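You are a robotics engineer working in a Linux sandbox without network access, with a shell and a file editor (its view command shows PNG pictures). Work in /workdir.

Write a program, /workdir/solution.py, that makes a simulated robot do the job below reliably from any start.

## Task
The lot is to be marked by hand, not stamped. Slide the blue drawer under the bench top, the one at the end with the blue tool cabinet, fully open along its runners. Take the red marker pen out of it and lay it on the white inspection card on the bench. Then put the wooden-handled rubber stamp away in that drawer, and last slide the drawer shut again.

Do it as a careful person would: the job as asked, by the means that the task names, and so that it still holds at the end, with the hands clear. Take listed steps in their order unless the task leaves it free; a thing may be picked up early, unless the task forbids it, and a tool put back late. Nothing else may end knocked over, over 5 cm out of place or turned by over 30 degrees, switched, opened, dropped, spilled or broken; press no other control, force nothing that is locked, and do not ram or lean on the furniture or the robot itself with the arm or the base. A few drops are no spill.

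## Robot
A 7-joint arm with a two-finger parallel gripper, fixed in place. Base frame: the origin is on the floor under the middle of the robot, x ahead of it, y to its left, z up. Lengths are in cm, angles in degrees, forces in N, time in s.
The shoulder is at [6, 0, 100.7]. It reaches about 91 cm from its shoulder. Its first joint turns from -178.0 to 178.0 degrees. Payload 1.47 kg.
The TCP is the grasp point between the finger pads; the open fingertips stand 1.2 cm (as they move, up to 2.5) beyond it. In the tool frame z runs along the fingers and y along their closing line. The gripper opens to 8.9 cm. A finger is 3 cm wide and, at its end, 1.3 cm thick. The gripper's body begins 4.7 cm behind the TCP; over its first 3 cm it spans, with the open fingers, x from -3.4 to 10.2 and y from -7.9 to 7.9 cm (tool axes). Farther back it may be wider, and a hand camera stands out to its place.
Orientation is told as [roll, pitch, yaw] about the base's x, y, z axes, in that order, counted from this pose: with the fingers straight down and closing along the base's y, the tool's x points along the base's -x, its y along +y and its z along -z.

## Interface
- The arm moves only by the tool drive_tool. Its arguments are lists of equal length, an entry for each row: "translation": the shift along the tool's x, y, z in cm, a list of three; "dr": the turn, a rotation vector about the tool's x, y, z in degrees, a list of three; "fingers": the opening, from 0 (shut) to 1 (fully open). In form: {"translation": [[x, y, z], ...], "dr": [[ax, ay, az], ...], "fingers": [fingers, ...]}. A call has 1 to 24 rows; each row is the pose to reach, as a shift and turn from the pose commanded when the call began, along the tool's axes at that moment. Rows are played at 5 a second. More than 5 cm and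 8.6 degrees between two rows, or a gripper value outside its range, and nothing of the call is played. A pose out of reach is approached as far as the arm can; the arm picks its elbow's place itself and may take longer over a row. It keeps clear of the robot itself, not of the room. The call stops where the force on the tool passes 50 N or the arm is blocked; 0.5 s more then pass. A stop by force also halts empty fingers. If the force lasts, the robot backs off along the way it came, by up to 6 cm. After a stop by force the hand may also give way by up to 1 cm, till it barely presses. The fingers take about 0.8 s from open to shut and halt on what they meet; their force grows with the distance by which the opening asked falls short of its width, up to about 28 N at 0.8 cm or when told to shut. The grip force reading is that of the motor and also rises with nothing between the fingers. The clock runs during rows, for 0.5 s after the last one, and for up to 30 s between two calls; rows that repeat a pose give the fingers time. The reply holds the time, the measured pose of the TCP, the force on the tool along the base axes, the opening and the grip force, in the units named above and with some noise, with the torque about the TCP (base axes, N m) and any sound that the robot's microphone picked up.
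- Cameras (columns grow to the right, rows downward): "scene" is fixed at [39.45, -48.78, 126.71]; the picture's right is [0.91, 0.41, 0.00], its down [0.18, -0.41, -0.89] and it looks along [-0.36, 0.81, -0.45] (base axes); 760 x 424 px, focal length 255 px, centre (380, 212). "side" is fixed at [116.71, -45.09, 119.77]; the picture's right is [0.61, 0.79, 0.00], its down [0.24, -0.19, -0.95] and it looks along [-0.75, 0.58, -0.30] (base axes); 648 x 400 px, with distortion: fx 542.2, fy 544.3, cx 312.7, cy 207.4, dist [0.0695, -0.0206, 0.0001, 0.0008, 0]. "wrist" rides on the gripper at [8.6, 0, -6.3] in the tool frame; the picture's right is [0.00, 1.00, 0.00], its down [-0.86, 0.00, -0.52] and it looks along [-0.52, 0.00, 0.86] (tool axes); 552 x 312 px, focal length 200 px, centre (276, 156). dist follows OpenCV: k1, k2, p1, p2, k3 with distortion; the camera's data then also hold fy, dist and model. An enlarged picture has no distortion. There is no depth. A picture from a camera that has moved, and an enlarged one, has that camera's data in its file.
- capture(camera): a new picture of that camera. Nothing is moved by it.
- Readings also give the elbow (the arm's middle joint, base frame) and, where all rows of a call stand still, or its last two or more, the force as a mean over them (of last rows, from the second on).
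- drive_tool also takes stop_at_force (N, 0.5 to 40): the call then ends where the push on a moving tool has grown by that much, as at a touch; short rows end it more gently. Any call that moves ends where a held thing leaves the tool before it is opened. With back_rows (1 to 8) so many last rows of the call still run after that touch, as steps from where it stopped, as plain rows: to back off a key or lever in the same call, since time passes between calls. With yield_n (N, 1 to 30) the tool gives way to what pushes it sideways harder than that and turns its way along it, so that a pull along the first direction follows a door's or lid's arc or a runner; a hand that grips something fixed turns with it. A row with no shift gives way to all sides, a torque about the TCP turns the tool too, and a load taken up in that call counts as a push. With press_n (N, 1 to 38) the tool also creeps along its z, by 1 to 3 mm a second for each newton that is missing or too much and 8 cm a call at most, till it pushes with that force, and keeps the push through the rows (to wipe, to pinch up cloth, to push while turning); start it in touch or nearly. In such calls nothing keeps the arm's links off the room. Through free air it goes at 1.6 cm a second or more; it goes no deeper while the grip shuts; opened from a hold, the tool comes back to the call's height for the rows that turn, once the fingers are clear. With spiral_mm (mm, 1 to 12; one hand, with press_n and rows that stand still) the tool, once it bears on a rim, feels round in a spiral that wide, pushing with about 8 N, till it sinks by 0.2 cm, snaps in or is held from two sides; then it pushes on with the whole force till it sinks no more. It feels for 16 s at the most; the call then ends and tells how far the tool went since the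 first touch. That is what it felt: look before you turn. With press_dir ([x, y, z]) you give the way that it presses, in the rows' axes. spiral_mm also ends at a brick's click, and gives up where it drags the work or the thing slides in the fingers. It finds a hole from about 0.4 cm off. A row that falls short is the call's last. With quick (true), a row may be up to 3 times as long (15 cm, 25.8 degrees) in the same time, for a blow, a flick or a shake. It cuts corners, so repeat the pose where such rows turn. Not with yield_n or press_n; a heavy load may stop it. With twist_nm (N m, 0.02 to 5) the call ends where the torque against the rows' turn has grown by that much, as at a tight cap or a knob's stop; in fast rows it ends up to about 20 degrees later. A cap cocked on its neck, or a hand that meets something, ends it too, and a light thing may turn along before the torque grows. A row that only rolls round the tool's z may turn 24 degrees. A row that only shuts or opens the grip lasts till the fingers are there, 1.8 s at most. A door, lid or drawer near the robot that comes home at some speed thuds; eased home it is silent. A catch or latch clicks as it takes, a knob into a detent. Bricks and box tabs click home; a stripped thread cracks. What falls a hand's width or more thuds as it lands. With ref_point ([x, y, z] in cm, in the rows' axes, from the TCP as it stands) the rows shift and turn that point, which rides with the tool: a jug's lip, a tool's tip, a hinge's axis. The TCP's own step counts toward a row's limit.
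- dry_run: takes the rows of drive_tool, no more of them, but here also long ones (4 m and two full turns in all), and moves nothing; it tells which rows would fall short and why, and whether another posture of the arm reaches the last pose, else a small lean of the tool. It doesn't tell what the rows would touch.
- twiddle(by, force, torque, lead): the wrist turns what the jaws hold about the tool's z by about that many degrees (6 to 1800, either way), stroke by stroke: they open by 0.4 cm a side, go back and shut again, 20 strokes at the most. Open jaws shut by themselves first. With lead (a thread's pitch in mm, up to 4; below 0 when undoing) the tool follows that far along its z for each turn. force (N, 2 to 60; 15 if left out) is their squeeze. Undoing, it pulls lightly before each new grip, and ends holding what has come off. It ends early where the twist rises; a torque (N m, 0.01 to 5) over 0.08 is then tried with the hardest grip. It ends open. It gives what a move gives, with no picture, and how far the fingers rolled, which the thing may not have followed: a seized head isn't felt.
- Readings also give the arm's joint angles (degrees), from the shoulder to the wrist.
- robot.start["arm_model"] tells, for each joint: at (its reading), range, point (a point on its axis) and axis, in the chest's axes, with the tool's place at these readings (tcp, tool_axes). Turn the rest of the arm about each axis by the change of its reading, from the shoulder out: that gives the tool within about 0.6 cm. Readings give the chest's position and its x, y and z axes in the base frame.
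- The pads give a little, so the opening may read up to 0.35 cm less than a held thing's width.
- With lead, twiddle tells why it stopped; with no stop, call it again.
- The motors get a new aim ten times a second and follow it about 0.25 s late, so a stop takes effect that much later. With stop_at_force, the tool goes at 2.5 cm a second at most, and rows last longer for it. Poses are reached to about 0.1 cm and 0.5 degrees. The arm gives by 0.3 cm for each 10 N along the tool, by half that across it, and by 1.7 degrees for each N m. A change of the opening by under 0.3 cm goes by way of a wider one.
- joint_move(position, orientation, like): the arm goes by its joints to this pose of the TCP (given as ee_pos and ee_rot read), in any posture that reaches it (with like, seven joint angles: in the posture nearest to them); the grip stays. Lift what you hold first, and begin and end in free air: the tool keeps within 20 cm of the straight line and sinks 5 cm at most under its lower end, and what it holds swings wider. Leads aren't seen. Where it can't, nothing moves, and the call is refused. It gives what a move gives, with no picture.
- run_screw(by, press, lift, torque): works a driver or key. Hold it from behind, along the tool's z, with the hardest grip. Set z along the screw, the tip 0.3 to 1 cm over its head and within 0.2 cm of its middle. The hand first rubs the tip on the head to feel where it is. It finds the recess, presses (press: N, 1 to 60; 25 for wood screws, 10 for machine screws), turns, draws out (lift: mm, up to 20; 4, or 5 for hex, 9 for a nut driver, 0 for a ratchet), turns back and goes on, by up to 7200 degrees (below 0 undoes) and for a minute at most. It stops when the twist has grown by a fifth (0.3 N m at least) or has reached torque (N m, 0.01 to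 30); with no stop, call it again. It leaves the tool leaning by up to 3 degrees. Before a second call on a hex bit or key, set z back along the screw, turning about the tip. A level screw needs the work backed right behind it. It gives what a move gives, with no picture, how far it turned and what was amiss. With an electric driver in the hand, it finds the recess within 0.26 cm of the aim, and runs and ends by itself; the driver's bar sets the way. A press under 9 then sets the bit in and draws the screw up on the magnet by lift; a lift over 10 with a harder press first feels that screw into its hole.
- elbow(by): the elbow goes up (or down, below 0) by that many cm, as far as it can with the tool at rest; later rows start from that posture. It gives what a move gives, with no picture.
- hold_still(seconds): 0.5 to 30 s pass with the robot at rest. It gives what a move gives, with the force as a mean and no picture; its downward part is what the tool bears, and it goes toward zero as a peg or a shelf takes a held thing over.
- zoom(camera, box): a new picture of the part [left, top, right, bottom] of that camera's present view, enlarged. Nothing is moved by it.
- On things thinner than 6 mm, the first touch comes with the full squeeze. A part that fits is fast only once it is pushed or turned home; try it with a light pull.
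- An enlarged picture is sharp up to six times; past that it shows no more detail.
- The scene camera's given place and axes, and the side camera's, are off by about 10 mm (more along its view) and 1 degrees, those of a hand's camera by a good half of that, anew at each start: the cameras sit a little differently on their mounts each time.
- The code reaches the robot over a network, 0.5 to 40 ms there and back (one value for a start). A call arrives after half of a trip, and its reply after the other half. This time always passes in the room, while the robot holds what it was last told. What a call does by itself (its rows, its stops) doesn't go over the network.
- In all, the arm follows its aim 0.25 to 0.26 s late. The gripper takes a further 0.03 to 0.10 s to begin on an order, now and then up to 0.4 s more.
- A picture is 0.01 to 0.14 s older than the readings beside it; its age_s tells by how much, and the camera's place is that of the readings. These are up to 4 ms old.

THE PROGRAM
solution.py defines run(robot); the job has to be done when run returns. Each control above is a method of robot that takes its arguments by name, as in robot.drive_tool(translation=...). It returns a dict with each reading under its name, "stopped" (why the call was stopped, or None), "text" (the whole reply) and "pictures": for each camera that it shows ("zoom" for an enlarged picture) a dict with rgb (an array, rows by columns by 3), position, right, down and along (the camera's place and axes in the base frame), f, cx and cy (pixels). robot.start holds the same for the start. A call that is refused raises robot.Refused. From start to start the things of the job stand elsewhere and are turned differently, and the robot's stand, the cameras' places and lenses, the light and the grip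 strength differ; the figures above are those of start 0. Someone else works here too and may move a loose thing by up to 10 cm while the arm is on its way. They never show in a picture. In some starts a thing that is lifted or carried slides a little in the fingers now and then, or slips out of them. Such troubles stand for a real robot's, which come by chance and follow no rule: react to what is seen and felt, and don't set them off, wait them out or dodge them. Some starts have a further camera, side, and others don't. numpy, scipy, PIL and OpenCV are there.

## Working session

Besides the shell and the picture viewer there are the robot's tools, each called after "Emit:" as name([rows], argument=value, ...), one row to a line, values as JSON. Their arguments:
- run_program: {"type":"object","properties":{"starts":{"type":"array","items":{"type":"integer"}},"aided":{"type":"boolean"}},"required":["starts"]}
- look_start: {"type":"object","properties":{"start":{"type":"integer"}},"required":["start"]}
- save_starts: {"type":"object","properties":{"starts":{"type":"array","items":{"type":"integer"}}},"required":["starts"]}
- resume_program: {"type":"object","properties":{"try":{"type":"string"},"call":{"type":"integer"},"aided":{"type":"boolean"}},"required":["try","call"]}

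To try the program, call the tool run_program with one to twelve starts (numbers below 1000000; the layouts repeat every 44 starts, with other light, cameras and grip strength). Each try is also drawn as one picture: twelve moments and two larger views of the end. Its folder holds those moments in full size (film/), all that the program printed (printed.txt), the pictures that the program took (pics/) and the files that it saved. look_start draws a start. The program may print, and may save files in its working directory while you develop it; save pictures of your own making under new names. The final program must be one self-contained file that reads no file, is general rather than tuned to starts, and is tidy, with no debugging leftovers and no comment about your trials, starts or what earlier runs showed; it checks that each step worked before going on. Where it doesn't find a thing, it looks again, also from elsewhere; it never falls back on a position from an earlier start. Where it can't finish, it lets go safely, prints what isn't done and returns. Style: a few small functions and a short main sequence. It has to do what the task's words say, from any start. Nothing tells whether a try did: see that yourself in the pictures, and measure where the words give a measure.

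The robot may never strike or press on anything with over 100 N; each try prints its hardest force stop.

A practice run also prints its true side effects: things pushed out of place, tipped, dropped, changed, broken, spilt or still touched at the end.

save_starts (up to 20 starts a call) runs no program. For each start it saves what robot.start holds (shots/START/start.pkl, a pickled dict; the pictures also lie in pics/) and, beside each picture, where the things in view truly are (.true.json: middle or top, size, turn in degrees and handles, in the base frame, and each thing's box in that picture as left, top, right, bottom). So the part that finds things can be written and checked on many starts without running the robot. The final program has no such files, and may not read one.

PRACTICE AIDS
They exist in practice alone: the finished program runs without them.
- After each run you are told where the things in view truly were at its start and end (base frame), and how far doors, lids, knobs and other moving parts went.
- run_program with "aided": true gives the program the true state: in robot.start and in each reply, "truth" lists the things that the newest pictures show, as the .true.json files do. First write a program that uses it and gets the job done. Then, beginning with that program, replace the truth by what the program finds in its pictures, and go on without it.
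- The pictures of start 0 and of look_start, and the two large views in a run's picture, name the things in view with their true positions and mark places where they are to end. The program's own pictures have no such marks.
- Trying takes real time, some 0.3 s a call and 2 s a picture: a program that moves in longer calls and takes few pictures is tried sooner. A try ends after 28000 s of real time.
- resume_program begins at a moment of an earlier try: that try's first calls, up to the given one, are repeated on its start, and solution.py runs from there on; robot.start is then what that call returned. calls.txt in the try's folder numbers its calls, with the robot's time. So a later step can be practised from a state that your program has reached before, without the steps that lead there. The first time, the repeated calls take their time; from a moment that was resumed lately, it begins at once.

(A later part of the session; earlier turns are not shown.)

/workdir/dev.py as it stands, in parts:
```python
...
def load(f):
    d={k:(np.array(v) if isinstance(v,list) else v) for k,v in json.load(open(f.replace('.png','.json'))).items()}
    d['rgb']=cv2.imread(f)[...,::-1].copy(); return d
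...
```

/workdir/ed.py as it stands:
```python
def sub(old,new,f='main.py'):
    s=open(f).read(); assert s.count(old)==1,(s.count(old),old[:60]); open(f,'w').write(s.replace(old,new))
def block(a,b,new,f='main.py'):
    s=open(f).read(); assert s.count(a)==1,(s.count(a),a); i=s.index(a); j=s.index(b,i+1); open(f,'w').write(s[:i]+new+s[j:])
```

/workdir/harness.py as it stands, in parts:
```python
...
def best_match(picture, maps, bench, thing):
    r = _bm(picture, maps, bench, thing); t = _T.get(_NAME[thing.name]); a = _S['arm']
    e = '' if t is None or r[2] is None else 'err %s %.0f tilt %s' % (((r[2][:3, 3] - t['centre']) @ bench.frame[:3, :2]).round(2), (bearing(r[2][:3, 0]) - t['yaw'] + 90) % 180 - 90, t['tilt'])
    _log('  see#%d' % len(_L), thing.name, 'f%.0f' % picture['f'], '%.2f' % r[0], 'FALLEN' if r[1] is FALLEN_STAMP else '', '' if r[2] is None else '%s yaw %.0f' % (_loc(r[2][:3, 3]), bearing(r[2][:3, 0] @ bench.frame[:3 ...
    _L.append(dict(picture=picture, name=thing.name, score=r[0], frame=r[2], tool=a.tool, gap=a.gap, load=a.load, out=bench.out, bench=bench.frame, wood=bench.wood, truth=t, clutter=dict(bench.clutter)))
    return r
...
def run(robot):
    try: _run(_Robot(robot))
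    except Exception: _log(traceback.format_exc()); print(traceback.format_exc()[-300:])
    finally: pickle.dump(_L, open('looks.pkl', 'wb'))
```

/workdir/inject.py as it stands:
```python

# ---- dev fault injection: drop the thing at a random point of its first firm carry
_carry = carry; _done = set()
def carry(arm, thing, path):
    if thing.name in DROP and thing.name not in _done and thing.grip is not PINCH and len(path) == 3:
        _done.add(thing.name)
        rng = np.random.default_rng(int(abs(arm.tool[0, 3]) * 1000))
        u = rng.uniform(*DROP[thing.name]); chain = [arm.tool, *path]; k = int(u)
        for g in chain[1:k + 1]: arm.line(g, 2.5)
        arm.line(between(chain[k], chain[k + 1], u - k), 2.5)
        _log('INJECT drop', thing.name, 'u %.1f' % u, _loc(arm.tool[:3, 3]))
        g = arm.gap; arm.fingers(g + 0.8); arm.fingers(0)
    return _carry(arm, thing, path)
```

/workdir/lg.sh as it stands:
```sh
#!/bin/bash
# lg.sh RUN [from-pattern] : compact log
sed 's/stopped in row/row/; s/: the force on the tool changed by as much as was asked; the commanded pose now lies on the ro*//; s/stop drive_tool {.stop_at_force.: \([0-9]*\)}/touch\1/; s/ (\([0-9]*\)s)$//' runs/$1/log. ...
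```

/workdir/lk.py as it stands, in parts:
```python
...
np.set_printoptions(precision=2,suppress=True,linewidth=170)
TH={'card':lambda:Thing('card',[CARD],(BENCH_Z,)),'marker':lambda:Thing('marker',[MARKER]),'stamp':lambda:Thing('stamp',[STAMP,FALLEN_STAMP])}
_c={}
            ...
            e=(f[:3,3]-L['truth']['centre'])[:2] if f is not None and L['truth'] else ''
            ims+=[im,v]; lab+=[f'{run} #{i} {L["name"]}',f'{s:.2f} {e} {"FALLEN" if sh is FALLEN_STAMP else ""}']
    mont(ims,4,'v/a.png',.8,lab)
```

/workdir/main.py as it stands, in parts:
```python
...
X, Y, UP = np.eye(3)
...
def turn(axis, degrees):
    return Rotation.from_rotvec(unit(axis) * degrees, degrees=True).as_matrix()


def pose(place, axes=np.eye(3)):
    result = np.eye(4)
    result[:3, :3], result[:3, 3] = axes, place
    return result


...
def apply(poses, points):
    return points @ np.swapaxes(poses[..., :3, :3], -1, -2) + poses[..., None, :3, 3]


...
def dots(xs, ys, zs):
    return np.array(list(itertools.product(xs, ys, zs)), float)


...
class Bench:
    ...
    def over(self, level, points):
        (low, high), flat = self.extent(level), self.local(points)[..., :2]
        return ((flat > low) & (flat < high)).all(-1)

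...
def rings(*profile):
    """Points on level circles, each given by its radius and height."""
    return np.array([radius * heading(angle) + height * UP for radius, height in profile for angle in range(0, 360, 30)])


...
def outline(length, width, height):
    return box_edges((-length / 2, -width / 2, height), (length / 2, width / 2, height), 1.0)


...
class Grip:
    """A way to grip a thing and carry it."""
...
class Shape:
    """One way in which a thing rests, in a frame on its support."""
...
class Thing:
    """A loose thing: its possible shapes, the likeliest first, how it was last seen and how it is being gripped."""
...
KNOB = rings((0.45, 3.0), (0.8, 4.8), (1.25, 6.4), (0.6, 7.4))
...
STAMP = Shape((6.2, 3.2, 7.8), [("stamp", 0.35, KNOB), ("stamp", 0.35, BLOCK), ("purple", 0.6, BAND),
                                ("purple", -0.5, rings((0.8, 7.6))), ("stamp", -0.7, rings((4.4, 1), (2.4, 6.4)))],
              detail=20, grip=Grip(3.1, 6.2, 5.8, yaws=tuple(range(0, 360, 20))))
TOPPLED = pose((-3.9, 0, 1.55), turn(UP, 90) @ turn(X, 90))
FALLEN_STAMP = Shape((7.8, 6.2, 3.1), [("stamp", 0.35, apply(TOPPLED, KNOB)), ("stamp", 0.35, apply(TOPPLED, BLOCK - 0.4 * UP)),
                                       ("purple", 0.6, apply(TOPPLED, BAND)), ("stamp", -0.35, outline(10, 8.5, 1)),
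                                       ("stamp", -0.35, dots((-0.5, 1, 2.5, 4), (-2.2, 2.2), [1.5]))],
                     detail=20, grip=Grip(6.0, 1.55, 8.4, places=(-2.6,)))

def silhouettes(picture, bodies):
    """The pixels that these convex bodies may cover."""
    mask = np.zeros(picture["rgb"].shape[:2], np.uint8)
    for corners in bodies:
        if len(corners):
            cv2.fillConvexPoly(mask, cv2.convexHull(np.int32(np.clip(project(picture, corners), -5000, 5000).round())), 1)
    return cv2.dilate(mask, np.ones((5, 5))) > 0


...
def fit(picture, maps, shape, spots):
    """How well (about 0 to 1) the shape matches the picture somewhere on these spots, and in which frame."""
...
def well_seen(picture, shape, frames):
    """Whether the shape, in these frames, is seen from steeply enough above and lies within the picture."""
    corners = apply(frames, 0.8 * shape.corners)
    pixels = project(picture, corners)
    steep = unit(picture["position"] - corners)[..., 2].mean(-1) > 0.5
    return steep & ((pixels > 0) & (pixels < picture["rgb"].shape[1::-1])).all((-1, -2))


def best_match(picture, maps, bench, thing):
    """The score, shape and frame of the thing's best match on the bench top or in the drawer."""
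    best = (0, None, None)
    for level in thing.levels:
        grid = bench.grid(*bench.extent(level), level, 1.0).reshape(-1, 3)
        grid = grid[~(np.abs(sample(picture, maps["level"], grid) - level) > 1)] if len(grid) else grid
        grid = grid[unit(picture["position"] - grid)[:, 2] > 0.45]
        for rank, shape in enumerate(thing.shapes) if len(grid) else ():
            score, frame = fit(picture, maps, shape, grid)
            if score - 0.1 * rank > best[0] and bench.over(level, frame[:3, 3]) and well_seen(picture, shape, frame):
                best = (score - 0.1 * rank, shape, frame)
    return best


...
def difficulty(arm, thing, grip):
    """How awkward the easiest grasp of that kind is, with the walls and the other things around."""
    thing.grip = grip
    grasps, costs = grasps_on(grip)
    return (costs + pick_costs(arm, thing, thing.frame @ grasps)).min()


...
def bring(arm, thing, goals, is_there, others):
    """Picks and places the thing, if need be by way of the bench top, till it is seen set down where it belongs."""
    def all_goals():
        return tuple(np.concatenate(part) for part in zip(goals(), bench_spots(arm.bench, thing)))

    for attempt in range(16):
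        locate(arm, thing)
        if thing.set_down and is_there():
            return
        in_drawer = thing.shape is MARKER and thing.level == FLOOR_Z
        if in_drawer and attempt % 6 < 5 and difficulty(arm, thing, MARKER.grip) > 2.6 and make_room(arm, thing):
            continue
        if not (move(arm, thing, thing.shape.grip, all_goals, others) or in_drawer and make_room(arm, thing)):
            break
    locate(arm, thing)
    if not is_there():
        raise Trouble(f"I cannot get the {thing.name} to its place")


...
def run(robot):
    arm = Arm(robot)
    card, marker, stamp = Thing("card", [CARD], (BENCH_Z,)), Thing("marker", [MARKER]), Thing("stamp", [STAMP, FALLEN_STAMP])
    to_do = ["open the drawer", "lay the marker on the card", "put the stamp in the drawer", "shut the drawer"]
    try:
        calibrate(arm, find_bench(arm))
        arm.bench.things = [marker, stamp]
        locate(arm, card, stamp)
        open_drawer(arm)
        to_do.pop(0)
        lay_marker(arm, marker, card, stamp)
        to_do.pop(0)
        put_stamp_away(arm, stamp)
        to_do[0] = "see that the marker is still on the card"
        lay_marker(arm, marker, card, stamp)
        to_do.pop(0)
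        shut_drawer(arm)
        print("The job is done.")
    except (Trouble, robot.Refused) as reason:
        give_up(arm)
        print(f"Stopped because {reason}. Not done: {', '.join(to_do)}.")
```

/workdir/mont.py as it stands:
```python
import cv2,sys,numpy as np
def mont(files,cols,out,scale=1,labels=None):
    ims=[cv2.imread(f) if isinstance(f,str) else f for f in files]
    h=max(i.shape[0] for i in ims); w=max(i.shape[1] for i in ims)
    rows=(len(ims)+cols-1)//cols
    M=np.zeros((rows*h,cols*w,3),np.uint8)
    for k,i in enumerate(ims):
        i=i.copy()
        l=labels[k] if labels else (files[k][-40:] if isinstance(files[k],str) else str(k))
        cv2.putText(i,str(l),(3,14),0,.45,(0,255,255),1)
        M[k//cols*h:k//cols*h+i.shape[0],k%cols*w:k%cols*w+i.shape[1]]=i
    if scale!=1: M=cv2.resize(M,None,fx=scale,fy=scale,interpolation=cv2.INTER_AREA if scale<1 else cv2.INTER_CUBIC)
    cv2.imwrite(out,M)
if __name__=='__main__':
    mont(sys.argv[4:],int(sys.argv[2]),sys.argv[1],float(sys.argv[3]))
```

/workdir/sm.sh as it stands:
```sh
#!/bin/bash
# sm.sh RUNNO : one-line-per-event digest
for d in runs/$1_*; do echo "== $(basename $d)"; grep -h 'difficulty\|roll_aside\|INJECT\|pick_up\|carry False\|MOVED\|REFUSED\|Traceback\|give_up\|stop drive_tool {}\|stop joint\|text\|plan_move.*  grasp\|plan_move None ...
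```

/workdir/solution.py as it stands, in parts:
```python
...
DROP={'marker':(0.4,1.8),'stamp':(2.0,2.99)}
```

Emit:
run_program(starts=[45,46,48,50,53,55], aided=true)

```text
start 45: the program ran to its end; ended at 207 s after 123 calls; force stops 0; side effects: stamp was dropped, not set down; picture: runs/025_start45/film.png
truly, at the start (base frame, cm): right bench drawer middle [94.4, 6.8, 72.6], slid to 0.0 (shut 0.0, open 38.0); inspection card middle [73.9, 10.6, 85.1], turned 179.0 degrees; rubber stamp middle [79.5, 22.7, 88.9], turned 163.0 degrees
truly, at the end (base frame, cm): right bench drawer middle [94.4, 6.8, 72.6], slid to 0.0 (shut 0.0, open 38.0); marker pen middle [74.1, 10.7, 86.2], turned -179.0 degrees; inspection card middle [73.9, 10.6, 85.1], turned 179.0 degrees; rubber stamp middle [91.9, 25.0, 71.8], turned -5.0 degrees; pen middle [90.0, 7.6, 69.9], turned -53.0 degrees
truly, parts that move: right bench drawer slides from 0 (shut) to 380 (open) mm: 0 at the start, 0 to 380 on the way, 0 at the end; parts scale tare button slides from 0 (shut) to 2 (open) mm: -0 at the start, -0 to -0 on the way, -0 at the end
The job is done.

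start 46: the program ran to its end; ended at 178 s after 105 calls; force stops 0; side effects: stamp was dropped, not set down; picture: runs/025_start46/film.png
truly, at the start (base frame, cm): right bench drawer middle [94.4, -7.4, 72.6], slid to 0.0 (shut 0.0, open 38.0); inspection card middle [86.3, -3.3, 85.1], turned -97.0 degrees; rubber stamp middle [84.4, 22.6, 88.9], turned -3.0 degrees
truly, at the end (base frame, cm): right bench drawer middle [94.4, -7.4, 72.6], slid to 0.0 (shut 0.0, open 38.0); marker pen middle [86.0, -3.6, 86.1], turned -24.0 degrees; inspection card middle [86.3, -3.3, 85.1], turned -97.0 degrees; rubber stamp middle [85.5, 9.4, 71.6], turned -148.0 degrees
truly, parts that move: right bench drawer slides from 0 (shut) to 380 (open) mm: 0 at the start, 0 to 380 on the way, 0 at the end; parts scale tare button slides from 0 (shut) to 2 (open) mm: -0 at the start, -0 to -0 on the way, -0 at the end
The job is done.

start 48: the program ran to its end; ended at 235 s after 134 calls; force stops 0; side effects: stamp was dropped, not set down; picture: runs/025_start48/film.png
truly, at the start (base frame, cm): right bench drawer middle [61.5, -52.0, 72.6], slid to 0.0 (shut 0.0, open 38.0); inspection card middle [56.6, -65.9, 85.1], turned 126.0 degrees; rubber stamp middle [74.0, -16.6, 88.9], turned 16.0 degrees
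truly, at the end (base frame, cm): right bench drawer middle [61.5, -52.0, 72.6], slid to 0.0 (shut 0.0, open 38.0); marker pen middle [56.6, -66.4, 86.2], turned 126.0 degrees; inspection card middle [56.6, -66.0, 85.1], turned 126.0 degrees; rubber stamp middle [63.4, -52.9, 73.3], turned 31.0 degrees; masking tape middle [57.0, -64.0, 70.6], turned -90.0 degrees; pen middle [59.0, -44.7, 69.9], turned -98.0 degrees
truly, parts that move: right bench drawer slides from 0 (shut) to 380 (open) mm: 0 at the start, 0 to 380 on the way, 0 at the end; parts scale tare button slides from 0 (shut) to 2 (open) mm: -0 at the start, -0 to -0 on the way, -0 at the end; spray degreaser trigger turns from 0 (shut) to 20 (open) degrees: -0 at the start, -0 to -0 on the way, -0 at the end
The job is done.

start 50: the program ran to its end; ended at 210 s after 123 calls; force stops 0; side effects: d marker was dropped, not set down; stamp was dropped, not set down; picture: runs/025_start50/film.png
truly, at the start (base frame, cm): right bench drawer middle [80.3, -7.4, 72.6], slid to 0.0 (shut 0.0, open 38.0); inspection card middle [57.9, -2.6, 85.1], turned -144.0 degrees; rubber stamp middle [68.7, -5.9, 88.9], turned -33.0 degrees
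truly, at the end (base frame, cm): right bench drawer middle [80.3, -7.4, 72.6], slid to 0.0 (shut 0.0, open 38.0); marker pen middle [57.7, -2.8, 86.2], turned 34.0 degrees; inspection card middle [57.9, -2.6, 85.1], turned -144.0 degrees; rubber stamp middle [79.0, -7.0, 73.3], turned -34.0 degrees; masking tape middle [85.6, -19.1, 70.6], turned -45.0 degrees
truly, parts that move: right bench drawer slides from 0 (shut) to 380 (open) mm: 0 at the start, 0 to 380 on the way, 0 at the end
The job is done.

start 53: the program ran to its end; ended at 359 s after 244 calls; force stops 0; side effects: stamp was dropped, not set down; d marker was dropped, not set down; picture: runs/025_start53/film.png
truly, at the start (base frame, cm): right bench drawer middle [86.5, 23.0, 72.6], slid to 0.0 (shut 0.0, open 38.0); inspection card middle [80.1, 0.7, 85.1], turned -82.0 degrees; rubber stamp middle [76.0, 46.3, 88.9], turned -139.0 degrees
truly, at the end (base frame, cm): right bench drawer middle [86.5, 23.0, 72.6], slid to 0.0 (shut 0.0, open 38.0); marker pen middle [79.9, 1.0, 86.1], turned 128.0 degrees; inspection card middle [80.1, 0.7, 85.1], turned -82.0 degrees; rubber stamp middle [92.0, 35.8, 71.2], turned 175.0 degrees
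truly, parts that move: right bench drawer slides from 0 (shut) to 380 (open) mm: 0 at the start, 0 to 380 on the way, 0 at the end
The job is done.

start 55: the program ran to its end; ended at 208 s after 129 calls; force stops 0; side effects: none; picture: runs/025_start55/film.png
truly, at the start (base frame, cm): right bench drawer middle [61.5, -52.0, 72.6], slid to 0.0 (shut 0.0, open 38.0); inspection card middle [60.0, -60.4, 85.1], turned 38.0 degrees; rubber stamp middle [57.2, -32.3, 88.9], turned -153.0 degrees
truly, at the end (base frame, cm): right bench drawer middle [61.5, -52.0, 72.6], slid to -0.0 (shut 0.0, open 38.0); marker pen middle [60.3, -60.7, 86.2], turned 128.0 degrees; inspection card middle [60.0, -60.4, 85.1], turned 38.0 degrees; rubber stamp middle [60.7, -50.5, 73.3], turned 142.0 degrees; masking tape middle [57.0, -64.0, 70.6], turned -90.0 degrees
truly, parts that move: right bench drawer slides from 0 (shut) to 380 (open) mm: 0 at the start, 0 to 380 on the way, -0 at the end; parts scale tare button slides from 0 (shut) to 2 (open) mm: -0 at the start, -0 to -0 on the way, -0 at the end
The job is done.
```

```bash
cd /workdir && ./sm.sh 025
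```

```text
== 025_start45
61 firm 0.71|61 marker @ 4.2 tilt 12 -> [-17.1 8.4 top]|77 pick True gap 1.99|82 INJECT drop marker u 1.4 [-14.5 -15.2 92.2]|82 text heard: thud|84 carry False gap 0.00 at [-14.5 -15.2 92.2]|88 firm 0.24|88 marker @2. tilt 0 -> [-17.1 8.4 top]|104 pick True gap 1.80|124 stamp @0.4 tilt 25 -> [-13.9 -16.3 drawer]|140 pick True gap 3.06|145 INJECT drop stamp u 2.2 [-9. -0.9 96.6]|145 text heard: thud|148 carry False gap 0.00 at [-9. -0.8 96.6]|151 stamp @-2.4 tilt 12 -> [ 1.1 -16.2 drawer]|166 MOVED rubber stamp [0.1 0.1 0.2] 106|173 pick False gap 8.44|173 None
== 025_start46
55 firm 1.16|55 marker @-2.4 tilt 25 -> [-8.9 17.2 top]|72 pick True gap 1.68|77 INJECT drop marker u 1.4 [ -6.3 -14.1 92.6]|77 text heard: thud|79 carry False gap 0.02 at [ -6.3 -14. 92.6]|82 firm 0.51|82 marker @-2.4 tilt 25 -> [-8.9 17.2 top]|97 pick True gap 1.66|116 stamp @-0.6 tilt 38 -> [-13.9 -18.8 drawer]|130 MOVED rubber stamp [ 0.2 -0.2 0. ] 0|132 pick True gap 3.04|140 INJECT drop stamp u 2.3 [-13.9 -4.1 96.4]|140 text heard: thud|142 carry False gap 0.00 at [-13.9 -4.1 96.4]|146 None
== 025_start48
49 firm 1.15|49 marker @-2. tilt 0 -> [-24. 11. top]|67 pick True gap 1.67|70 INJECT drop marker u 0.8 [-14.1 -25.5 88.9]|72 carry False gap 0.01 at [-14. -25.6 88.9]|76 firm 2.30|76 marker @4.4 tilt 27 -> [14.2 15.1 top]|94 pick True gap 1.79|94 LEFT|97 carry False gap 0.01 at [ -7.7 -26.3 top]|101 firm 0.26|101 marker @ 2.6 tilt 38 -> [14.2 15.1 top]|116 pick True gap 1.77|138 stamp @-0.2 tilt 12 -> [ 1.1 -16.2 drawer]|154 pick True gap 3.07|162 INJECT drop stamp u 2.9 [ -0.7 -14. 96.8]|162 text heard: thud|165 carry False gap 0.00 at [ -0.7 -14. 96.8]|168 stamp @0. tilt 0 -> [ 1.1 -16.2 drawer]|186 pick True gap 3.11|220 text heard: thud
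== 025_start50
47 firm 0.33|47 marker @2.2 tilt 12 -> [-19.6 7.8 top]|62 pick True gap 2.01|66 INJECT drop marker u 0.9 [ -3.8 -24.9 94.3]|66 text heard: thud|69 carry False gap 0.00 at [ -3.8 -24.9 94.3]|75 firm 0.13|75 marker @0. tilt 0 -> [-19.6 7.8 top]|92 pick True gap 1.64|110 stamp @0. tilt 0 -> [ -3.9 -21.3 drawer]|130 pick True gap 3.11|135 INJECT drop stamp u 2.4 [-4.9 -5.1 96.7]|135 text heard: thud|138 carry False gap 0.00 at [-4.9 -5.1 96.7]|141 stamp @ 0. tilt 12 -> [ -1.4 -18.8 drawer]|157 MOVED rubber stamp [-0.4 -0.1 0. ] 0|159 pick True gap 3.15
== 025_start53
60 firm 0.13|60 marker @ 0.4 tilt 25 -> [22.2 13.5 top]|77 MOVED marker pen [0.1 0.3 0. ] 1|78 pick True gap 1.69|83 INJECT drop marker u 1.3 [ -3.4 -15.6 92.4]|83 text heard: thud|85 carry False gap 0.00 at [ -3.4 -15.6 92.4]|89 firm 0.26|89 marker @-1.6 tilt 25 -> [22.2 13.5 top]|107 pick True gap 1.66|132 stamp @-0.6 tilt 38 -> [-11.4 -21.3 drawer]|148 pick True gap 3.09|155 INJECT drop stamp u 2.7 [-11.8 -13.4 96.4]|155 text heard: thud|157 carry False gap 0.00 at [-11.8 -13.4 96.4]|161 stamp @-2.4 tilt 12 -> [ -1.4 -21.2 drawer]|180 MOVED rubber stamp [-0.4 0.4 0. ] 98|180 MOVED pen [0.6 1.6 0.1] 0|187 pick False gap 8.44|187 stamp @-2.2 tilt 25 -> [-11.4 -21.3 drawer]|201 pick False gap 8.44|201 stamp @-2.4 tilt 12 -> [ -8.9 -18.7 drawer]|213 pick False gap 8.44|213 stamp @-2.4 tilt 12 -> [ -1.4 -21.2 drawer]|221 pick False gap 8.44|221 stamp @-2.4 tilt 12 -> [ -1.4 -21.2 drawer]|230 pick False gap 8.44|230 stamp @-2.4 tilt 12 -> [ -1.4 -21.2 drawer]|239 pick False gap 8.44|239 stamp @-2.4 tilt 12 -> [ -1.4 -21.2 drawer]|248 pick False gap 8.44|248 stamp @-2.4 tilt 12 -> [ -1.4 -21.2 drawer]|258 pick False gap 8.44|258 stamp @-2.4 tilt 12 -> [ -3.9 -21.2 drawer]|268 pick False gap 8.44|268 stamp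 @-2.4 tilt 12 -> [ -1.4 -21.2 drawer]|277 pick False gap 8.44|277 stamp @-2.4 tilt 12 -> [ -1.4 -21.2 drawer]|287 pick False gap 8.44|287 stamp @-2.4 tilt 12 -> [ -1.4 -21.2 drawer]|297 pick False gap 8.44|297 stamp @-2.4 tilt 12 -> [ -1.4 -21.2 drawer]|306 pick False gap 8.44|306 stamp @-2.4 tilt 12 -> [ -1.4 -21.2 drawer]|315 pick False gap 8.44|315 stamp @-2.4 tilt 12 -> [ -1.4 -21.2 drawer]|325 pick False gap 8.44
== 025_start55
48 firm 0.80|48 marker @-4.4 tilt 25 -> [ 8.5 18.3 top]|65 pick True gap 1.67|67 INJECT drop marker u 0.5 [ -5.7 -25.7 82.1]|70 carry False gap 0.00 at [ -5.7 -25.7 82. ]|77 firm 0.97|77 marker @ 2.4 tilt 25 -> [ 8.5 18.3 top]|92 pick True gap 1.75|114 stamp @0. tilt 0 -> [ -1.4 -21.2 drawer]|131 pick True gap 3.08|137 INJECT drop stamp u 2.6 [ -5.6 -10.7 96.6]|137 text heard: thud|140 carry False gap 0.00 at [ -5.6 -10.6 96.6]|144 stamp @0.2 tilt 12 -> [ -1.4 -18.8 drawer]|159 pick True gap 3.13
```

```bash
cd /workdir && grep -h 'carry False' runs/01[1-9]*/log.txt runs/02[1-4]*/log.txt | awk '{print}' | sed 's/(.*//' | cut -c18- | paste -sd'|'; ./lg.sh 025_start53 'INJECT drop stamp' | sed -n '3,22p';  ./lg.sh 025_start45 'INJECT drop stamp' | sed -n '3,14p'; ./lg.sh 025_start46 'INJECT drop stamp' | sed -n '3,7p'; python3 - <<'EOF'
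import json,glob,numpy as np,collections
D=collections.defaultdict(list)
for s in range(44):
    T={}
    for f in glob.glob(f'shots/{s}/pics/*.true.json'):
        j=json.load(open(f)); 
        for t in (j if isinstance(j,list) else j.get('things',j.get('truth',[]))): T[t['name'],tuple(np.round(t.get('centre',t.get('top',[0]))))]=t
    d=[t for t in T.values() if t['name']=='right bench drawer']
    if not d: continue
    h=np.array(d[0]['handles'][0]); inw=np.array(d[0]['centre'])-h; a=np.round(np.degrees(np.arctan2(inw[1],inw[0]))/45)*np.pi/4; inw=np.array([np.cos(a),np.sin(a)]); r=np.array([inw[1],-inw[0]])
    for t in T.values():
        if 'centre' in t and 'size' in t and t['centre'][2]>84:
            p=np.array(t['centre'][:2])-h[:2]; x,y=p@r,p@inw
            if -56<x<40 and y<52: D[t['name']].append((x,y,t['centre'][2]+t['size'][2]/2-85,*t['size'][:2]))
for k,v in sorted(D.items(),key=lambda kv:-max(x[2] for x in kv[1])):
    v=np.array(v); print('%-22s n%3d x %4.0f..%4.0f y %3.0f..%3.0f top %.1f size %.0fx%.0f'%(k,len(v),v[:,0].min(),v[:,0].max(),v[:,1].min(),v[:,1].max(),v[:,2].max(),v[0,3],v[0,4]))
EOF
```

```text
 gap 0.02 at [-15.  -26.5  90.5] | gap 1.52 at [-28.   11.7  95.5] | gap 0.00 at [ -9.5 -26.8  76.5] | gap 0.00 at [-10.7  24.9  98.3] | gap 0.00 at [ -9.1 -17.   77.1] | gap 0.02 at [ -5.4 -20.1  75.3] | gap 0.05 at [ -6.6 -24.9  85.7] | gap 0.01 at [ -9.5 -22.7  77.5] | gap 1.12 at [ -9.  -28.4  81.9] | gap 0.00 at [-14.4  39.9  96.7] | gap 0.00 at [-11.   20.9  96.3] | gap 1.18 at [-13.7 -27.6  81.6] | gap 1.25 at [-12.8 -28.8  74.8] 
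  156   shut gap 0.0 [-0.1, 0.1, 0.7] z 96.37
  157 carry False gap 0.00 at [-11.8 -13.4  96.4]
  161   see#21 stamp f200 0.90 FALLEN [-12.1 -13.3  69.4] yaw -23 err [ 0.36 -0.26] -83 tilt 97
  161   see#22 stamp f882 0.91 FALLEN [-12.4 -13.4  69.4] yaw -29 err [ 0.12 -0.38] -89 tilt 97
  161 plan_move stamp  grasp [-2.4  0.   2.5] tilt 12 -> [ -1.4 -21.2  69.4] carry z 74
  173   see#23 stamp f200 0.87 FALLEN [-12.9 -13.6  69.4] yaw -37 err [-0.42 -0.56] 83 tilt 97
  173   see#24 stamp f359 0.89 FALLEN [-12.9 -13.6  69.4] yaw -37 err [-0.47 -0.59] 83 tilt 97
  175   touch2 row 21 [-0.8, 0.3, 0.7] 8.46
  180   MOVED rubber stamp [-0.4  0.4  0. ] 98
  180   MOVED pen [0.6 1.6 0.1] 0
  180   shut gap 3.34 [-3.6, 1.2, 15.6] z 73.05
  187 pick_up False gap 8.44
  187   see#25 stamp f200 0.91 FALLEN [-12.7 -12.3  69.4] yaw 4 err [0.25 0.22] -81 tilt 98
  187   see#26 stamp f551 0.92 FALLEN [-12.7 -12.6  69.4] yaw -18 err [ 0.24 -0.04] 77 tilt 98
  187 plan_move stamp  grasp [-2.2 -0.   2.5] tilt 25 -> [-11.4 -21.3  69.4] carry z 74
  198   see#27 stamp f200 0.74 FALLEN [-12.6 -12.5  69.4] yaw -179 err [0.34 0.06] -84 tilt 98
  198   see#28 stamp f432 0.75 FALLEN [-12.7 -12.6  69.4] yaw 176 err [ 0.31 -0.03] -89 tilt 98
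  201 pick_up False gap 8.44
  201   see#29 stamp f200 0.80 FALLEN [-12.  -12.5  69.4] yaw -1 err [0.94 0.03] -86 tilt 98
  201   see#30 stamp f634 0.84 FALLEN [-12.1 -12.8  69.4] yaw -1 err [ 0.91 -0.25] -86 tilt 98
  146   shut gap 0.0 [0.4, 0.9, 0.8] z 96.58
  148 carry False gap 0.00 at [-9.  -0.8 96.6]
  151   see#19 stamp f200 0.86 FALLEN [-15.6  -7.8  69.4] yaw -141 err [-1.   -0.79] 1 tilt 108
  151   see#20 stamp f928 0.91 FALLEN [-15.4  -7.9  69.4] yaw -147 err [-0.81 -0.88] -5 tilt 108
  151 plan_move stamp  grasp [-2.4 -0.   2.5] tilt 12 -> [  1.1 -16.2  69.4] carry z 74
  160   see#21 stamp f200 0.70 FALLEN [-16.6  -8.3  69.4] yaw -145 err [-2.08 -1.32] -3 tilt 108
  160   see#22 stamp f452 0.70 FALLEN [-16.4  -8.2  69.4] yaw -145 err [-1.79 -1.19] -3 tilt 108
  166   MOVED rubber stamp [0.1 0.1 0.2] 106
  166   shut gap 3.07 [-0.1, -0.1, 9.5] z 72.44
  173 pick_up False gap 8.44
  173   see#23 stamp f200 0.90 FALLEN [-15.7  -7.6  69.4] yaw -136 err [-1.25 -0.7 ] 4 tilt 106
  173   see#24 stamp f621 0.94 FALLEN [-15.6  -7.5  69.4] yaw -136 err [-1.19 -0.68] 4 tilt 106
  141   shut gap 0.0 [-0.1, -0.6, 0.7] z 96.45
  142 carry False gap 0.00 at [-13.9  -4.1  96.4]
  146   see#20 stamp f200 0.94 FALLEN [-18.1 -12.3  69.4] yaw 79 err [0.16 0.38] 1 tilt 108
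  146   see#21 stamp f923 0.96 FALLEN [-18.3 -12.1  69.4] yaw 74 err [-0.01  0.55] -4 tilt 108
  146 plan_move None
rubber stamp           n 44 x  -41..   6 y   4.. 41 top 7.8 size 6x3
inspection card        n 44 x  -21..  24 y   6.. 38 top 0.2 size 13x8
```

```bash
cd /workdir && python3 lk.py 025_start53:22,24,28,30 025_start45:20,22 025_start46:21 025_start53:32
```

```text
(no output)
```

View /workdir/v/a.png

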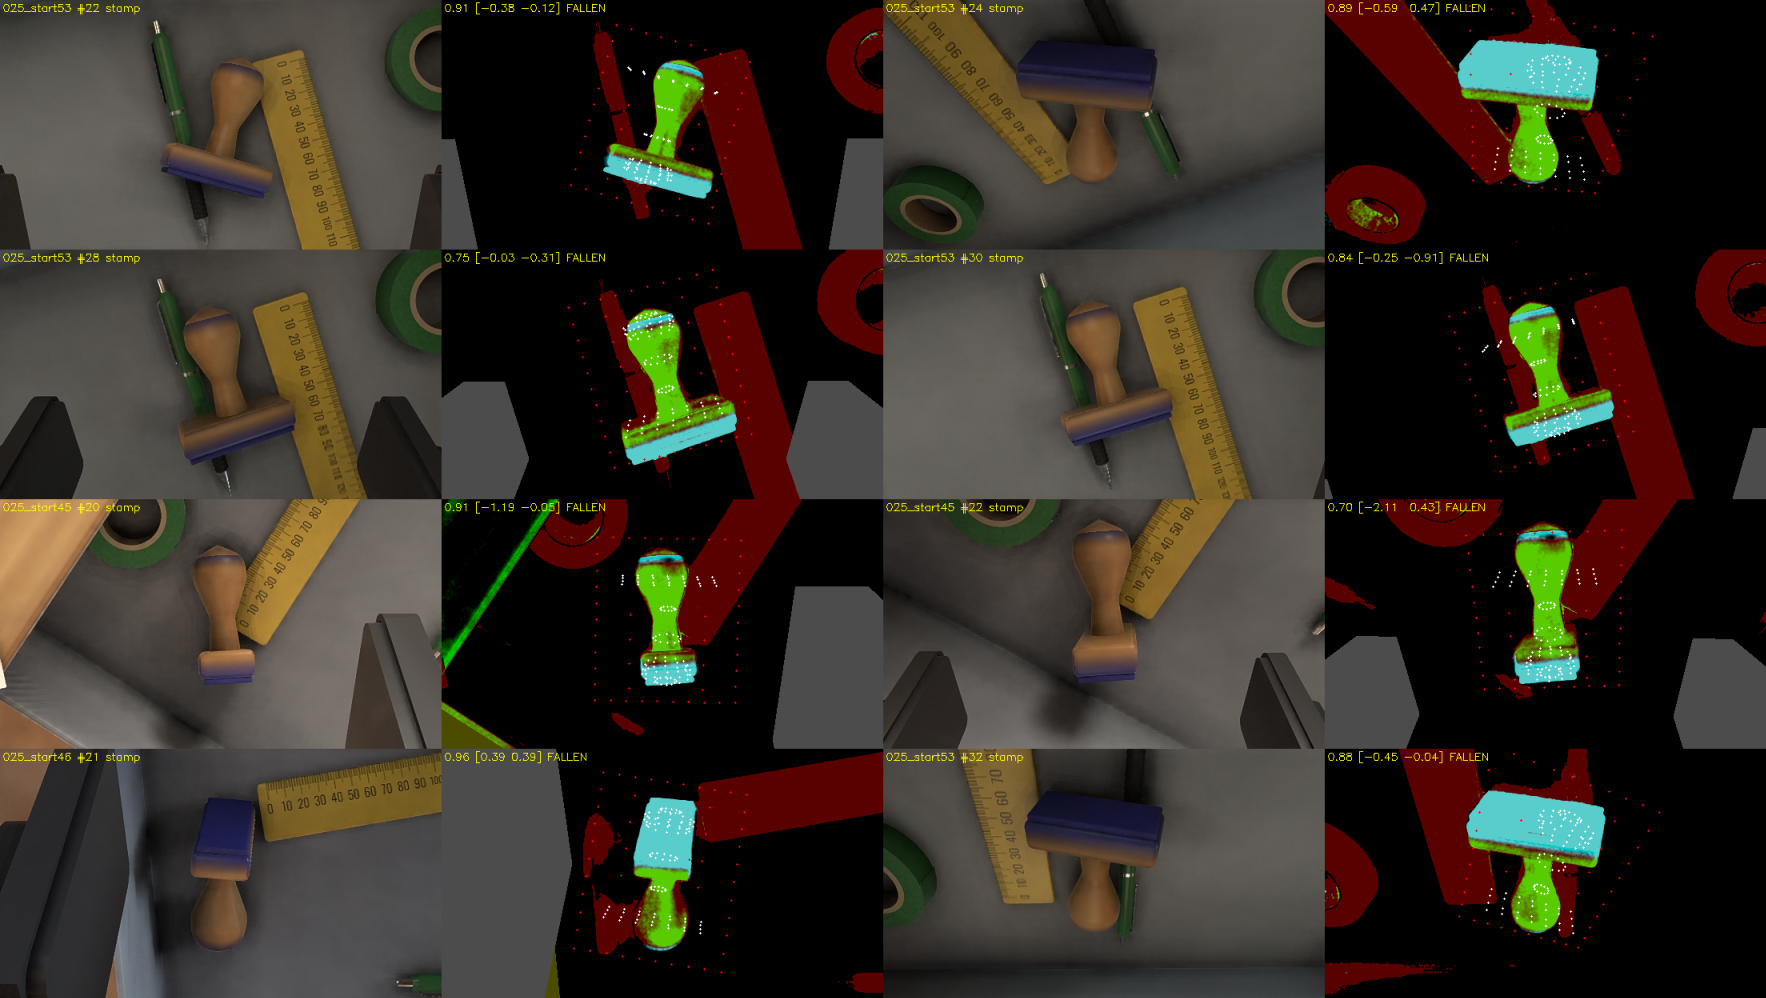

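```bash
cd /workdir
cat > e.py <<'EOF'
from ed import *
block('TOPPLED = pose(','def silhouettes(','''

def toppled(width, height, slope):
    """The stamp lying on its knob and on one side of its block, which then is this wide and high."""
    frame = pose((2.3, 0, 1.55), turn(Y, 90 + slope) @ turn(UP, 90 * (width > height))) @ pose(-6.3 * UP)
    handle = apply(frame, rings((0.45, 3.0), (0.8, 4.8), (1.2, 6.0)))
    beside = np.r_[dots((0.5, 2, 3.5), (-2.1, 2.1), [1.5]), dots((-3.5, -2.5), np.array([-1, 1]) * (width / 2 + 0.6), [height / 2])]
    return Shape((7.8, width, height), [("stamp", 0.4, apply(frame, KNOB)), ("stamp", 0.3, apply(frame, outline(5.8, 2.8, 1.1))),
                                        ("purple", 0.4, apply(frame, outline(5.6, 2.6, 0.2))), ("purple", -0.4, handle),
                                        ("stamp", -0.5, beside), ("stamp", -0.2, dots([4.5], (-1, 0, 1), [1.5]))],
                 detail=20, grip=Grip(3.1, 1.55, 5.0, places=(2.3,), leans=(-10, 0, 10)))


STAMP_SHAPES = [STAMP, toppled(6.2, 3.2, 0), toppled(3.2, 6.2, 18)]


''')
sub("""            score, frame = fit(picture, maps, shape, grid)
            if score - 0.1 * rank > best[0] and bench.over(level, frame[:3, 3]) and well_seen(picture, shape, frame):
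                best = (score - 0.1 * rank, shape, frame)""","""            score, frame = fit(picture, maps, shape, grid)
            score -= 0.1 * (rank > 0)
            if score > best[0] and bench.over(level, frame[:3, 3]) and well_seen(picture, shape, frame):
                best = (score, shape, frame)""")
sub('Thing("stamp", [STAMP, FALLEN_STAMP])','Thing("stamp", list(STAMP_SHAPES))')
sub("        if thing.set_down and is_there():\n","        if is_there() and (thing.set_down or attempt > 5 or difficulty(arm, thing, thing.shape.grip) > 4):\n")
for f in ('harness.py','lk.py','ev.py'):
    s=open(f).read()
    s=s.replace("[STAMP,FALLEN_STAMP]","list(STAMP_SHAPES)").replace("r[1] is FALLEN_STAMP","r[1] in STAMP_SHAPES[1:]").replace('"FALLEN" if sh is FALLEN_STAMP else ""','sh.size').replace("sh is FALLEN_STAMP","sh in STAMP_SHAPES[1:]")
    open(f,'w').write(s)
sub("finally: pickle.dump(_L, open('looks.pkl', 'wb'))","finally:\n        pickle.dump(_L, open('looks.pkl', 'wb')); pickle.dump((_T, _S['arm'].bench and _S['arm'].bench.frame), open('things.pkl', 'wb'))",'harness.py')
EOF
python3 e.py; python3 lk.py 025_start53:22,24,28,30 025_start45:20,22 025_start46:21 025_start53:21; python3 ev.py '02[235]*' stamp 2>&1 | cut -c1-700
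```

```text
stamp wide 157 score pct [0.33 0.51 0.64] err [0.13 0.32 1.46]
    off: 022_start14:12(0.22,34.9) 022_start19:12(0.23,38.2) 022_start23:14(0.21,17.5) 023_start30:13(0.26,24.6) 023_start40:9(0.24,53.5,F,held) 023_start40:12(0.23,54.3,F) 025_start48:18(0.20,57.0,F) 025_start53:16(0.22,59.7,F)
stamp final 155 score pct [0.35 0.74 0.91] err [0.11 0.22 0.76]
    off: 025_start45:22(0.68,1.1,F)
```

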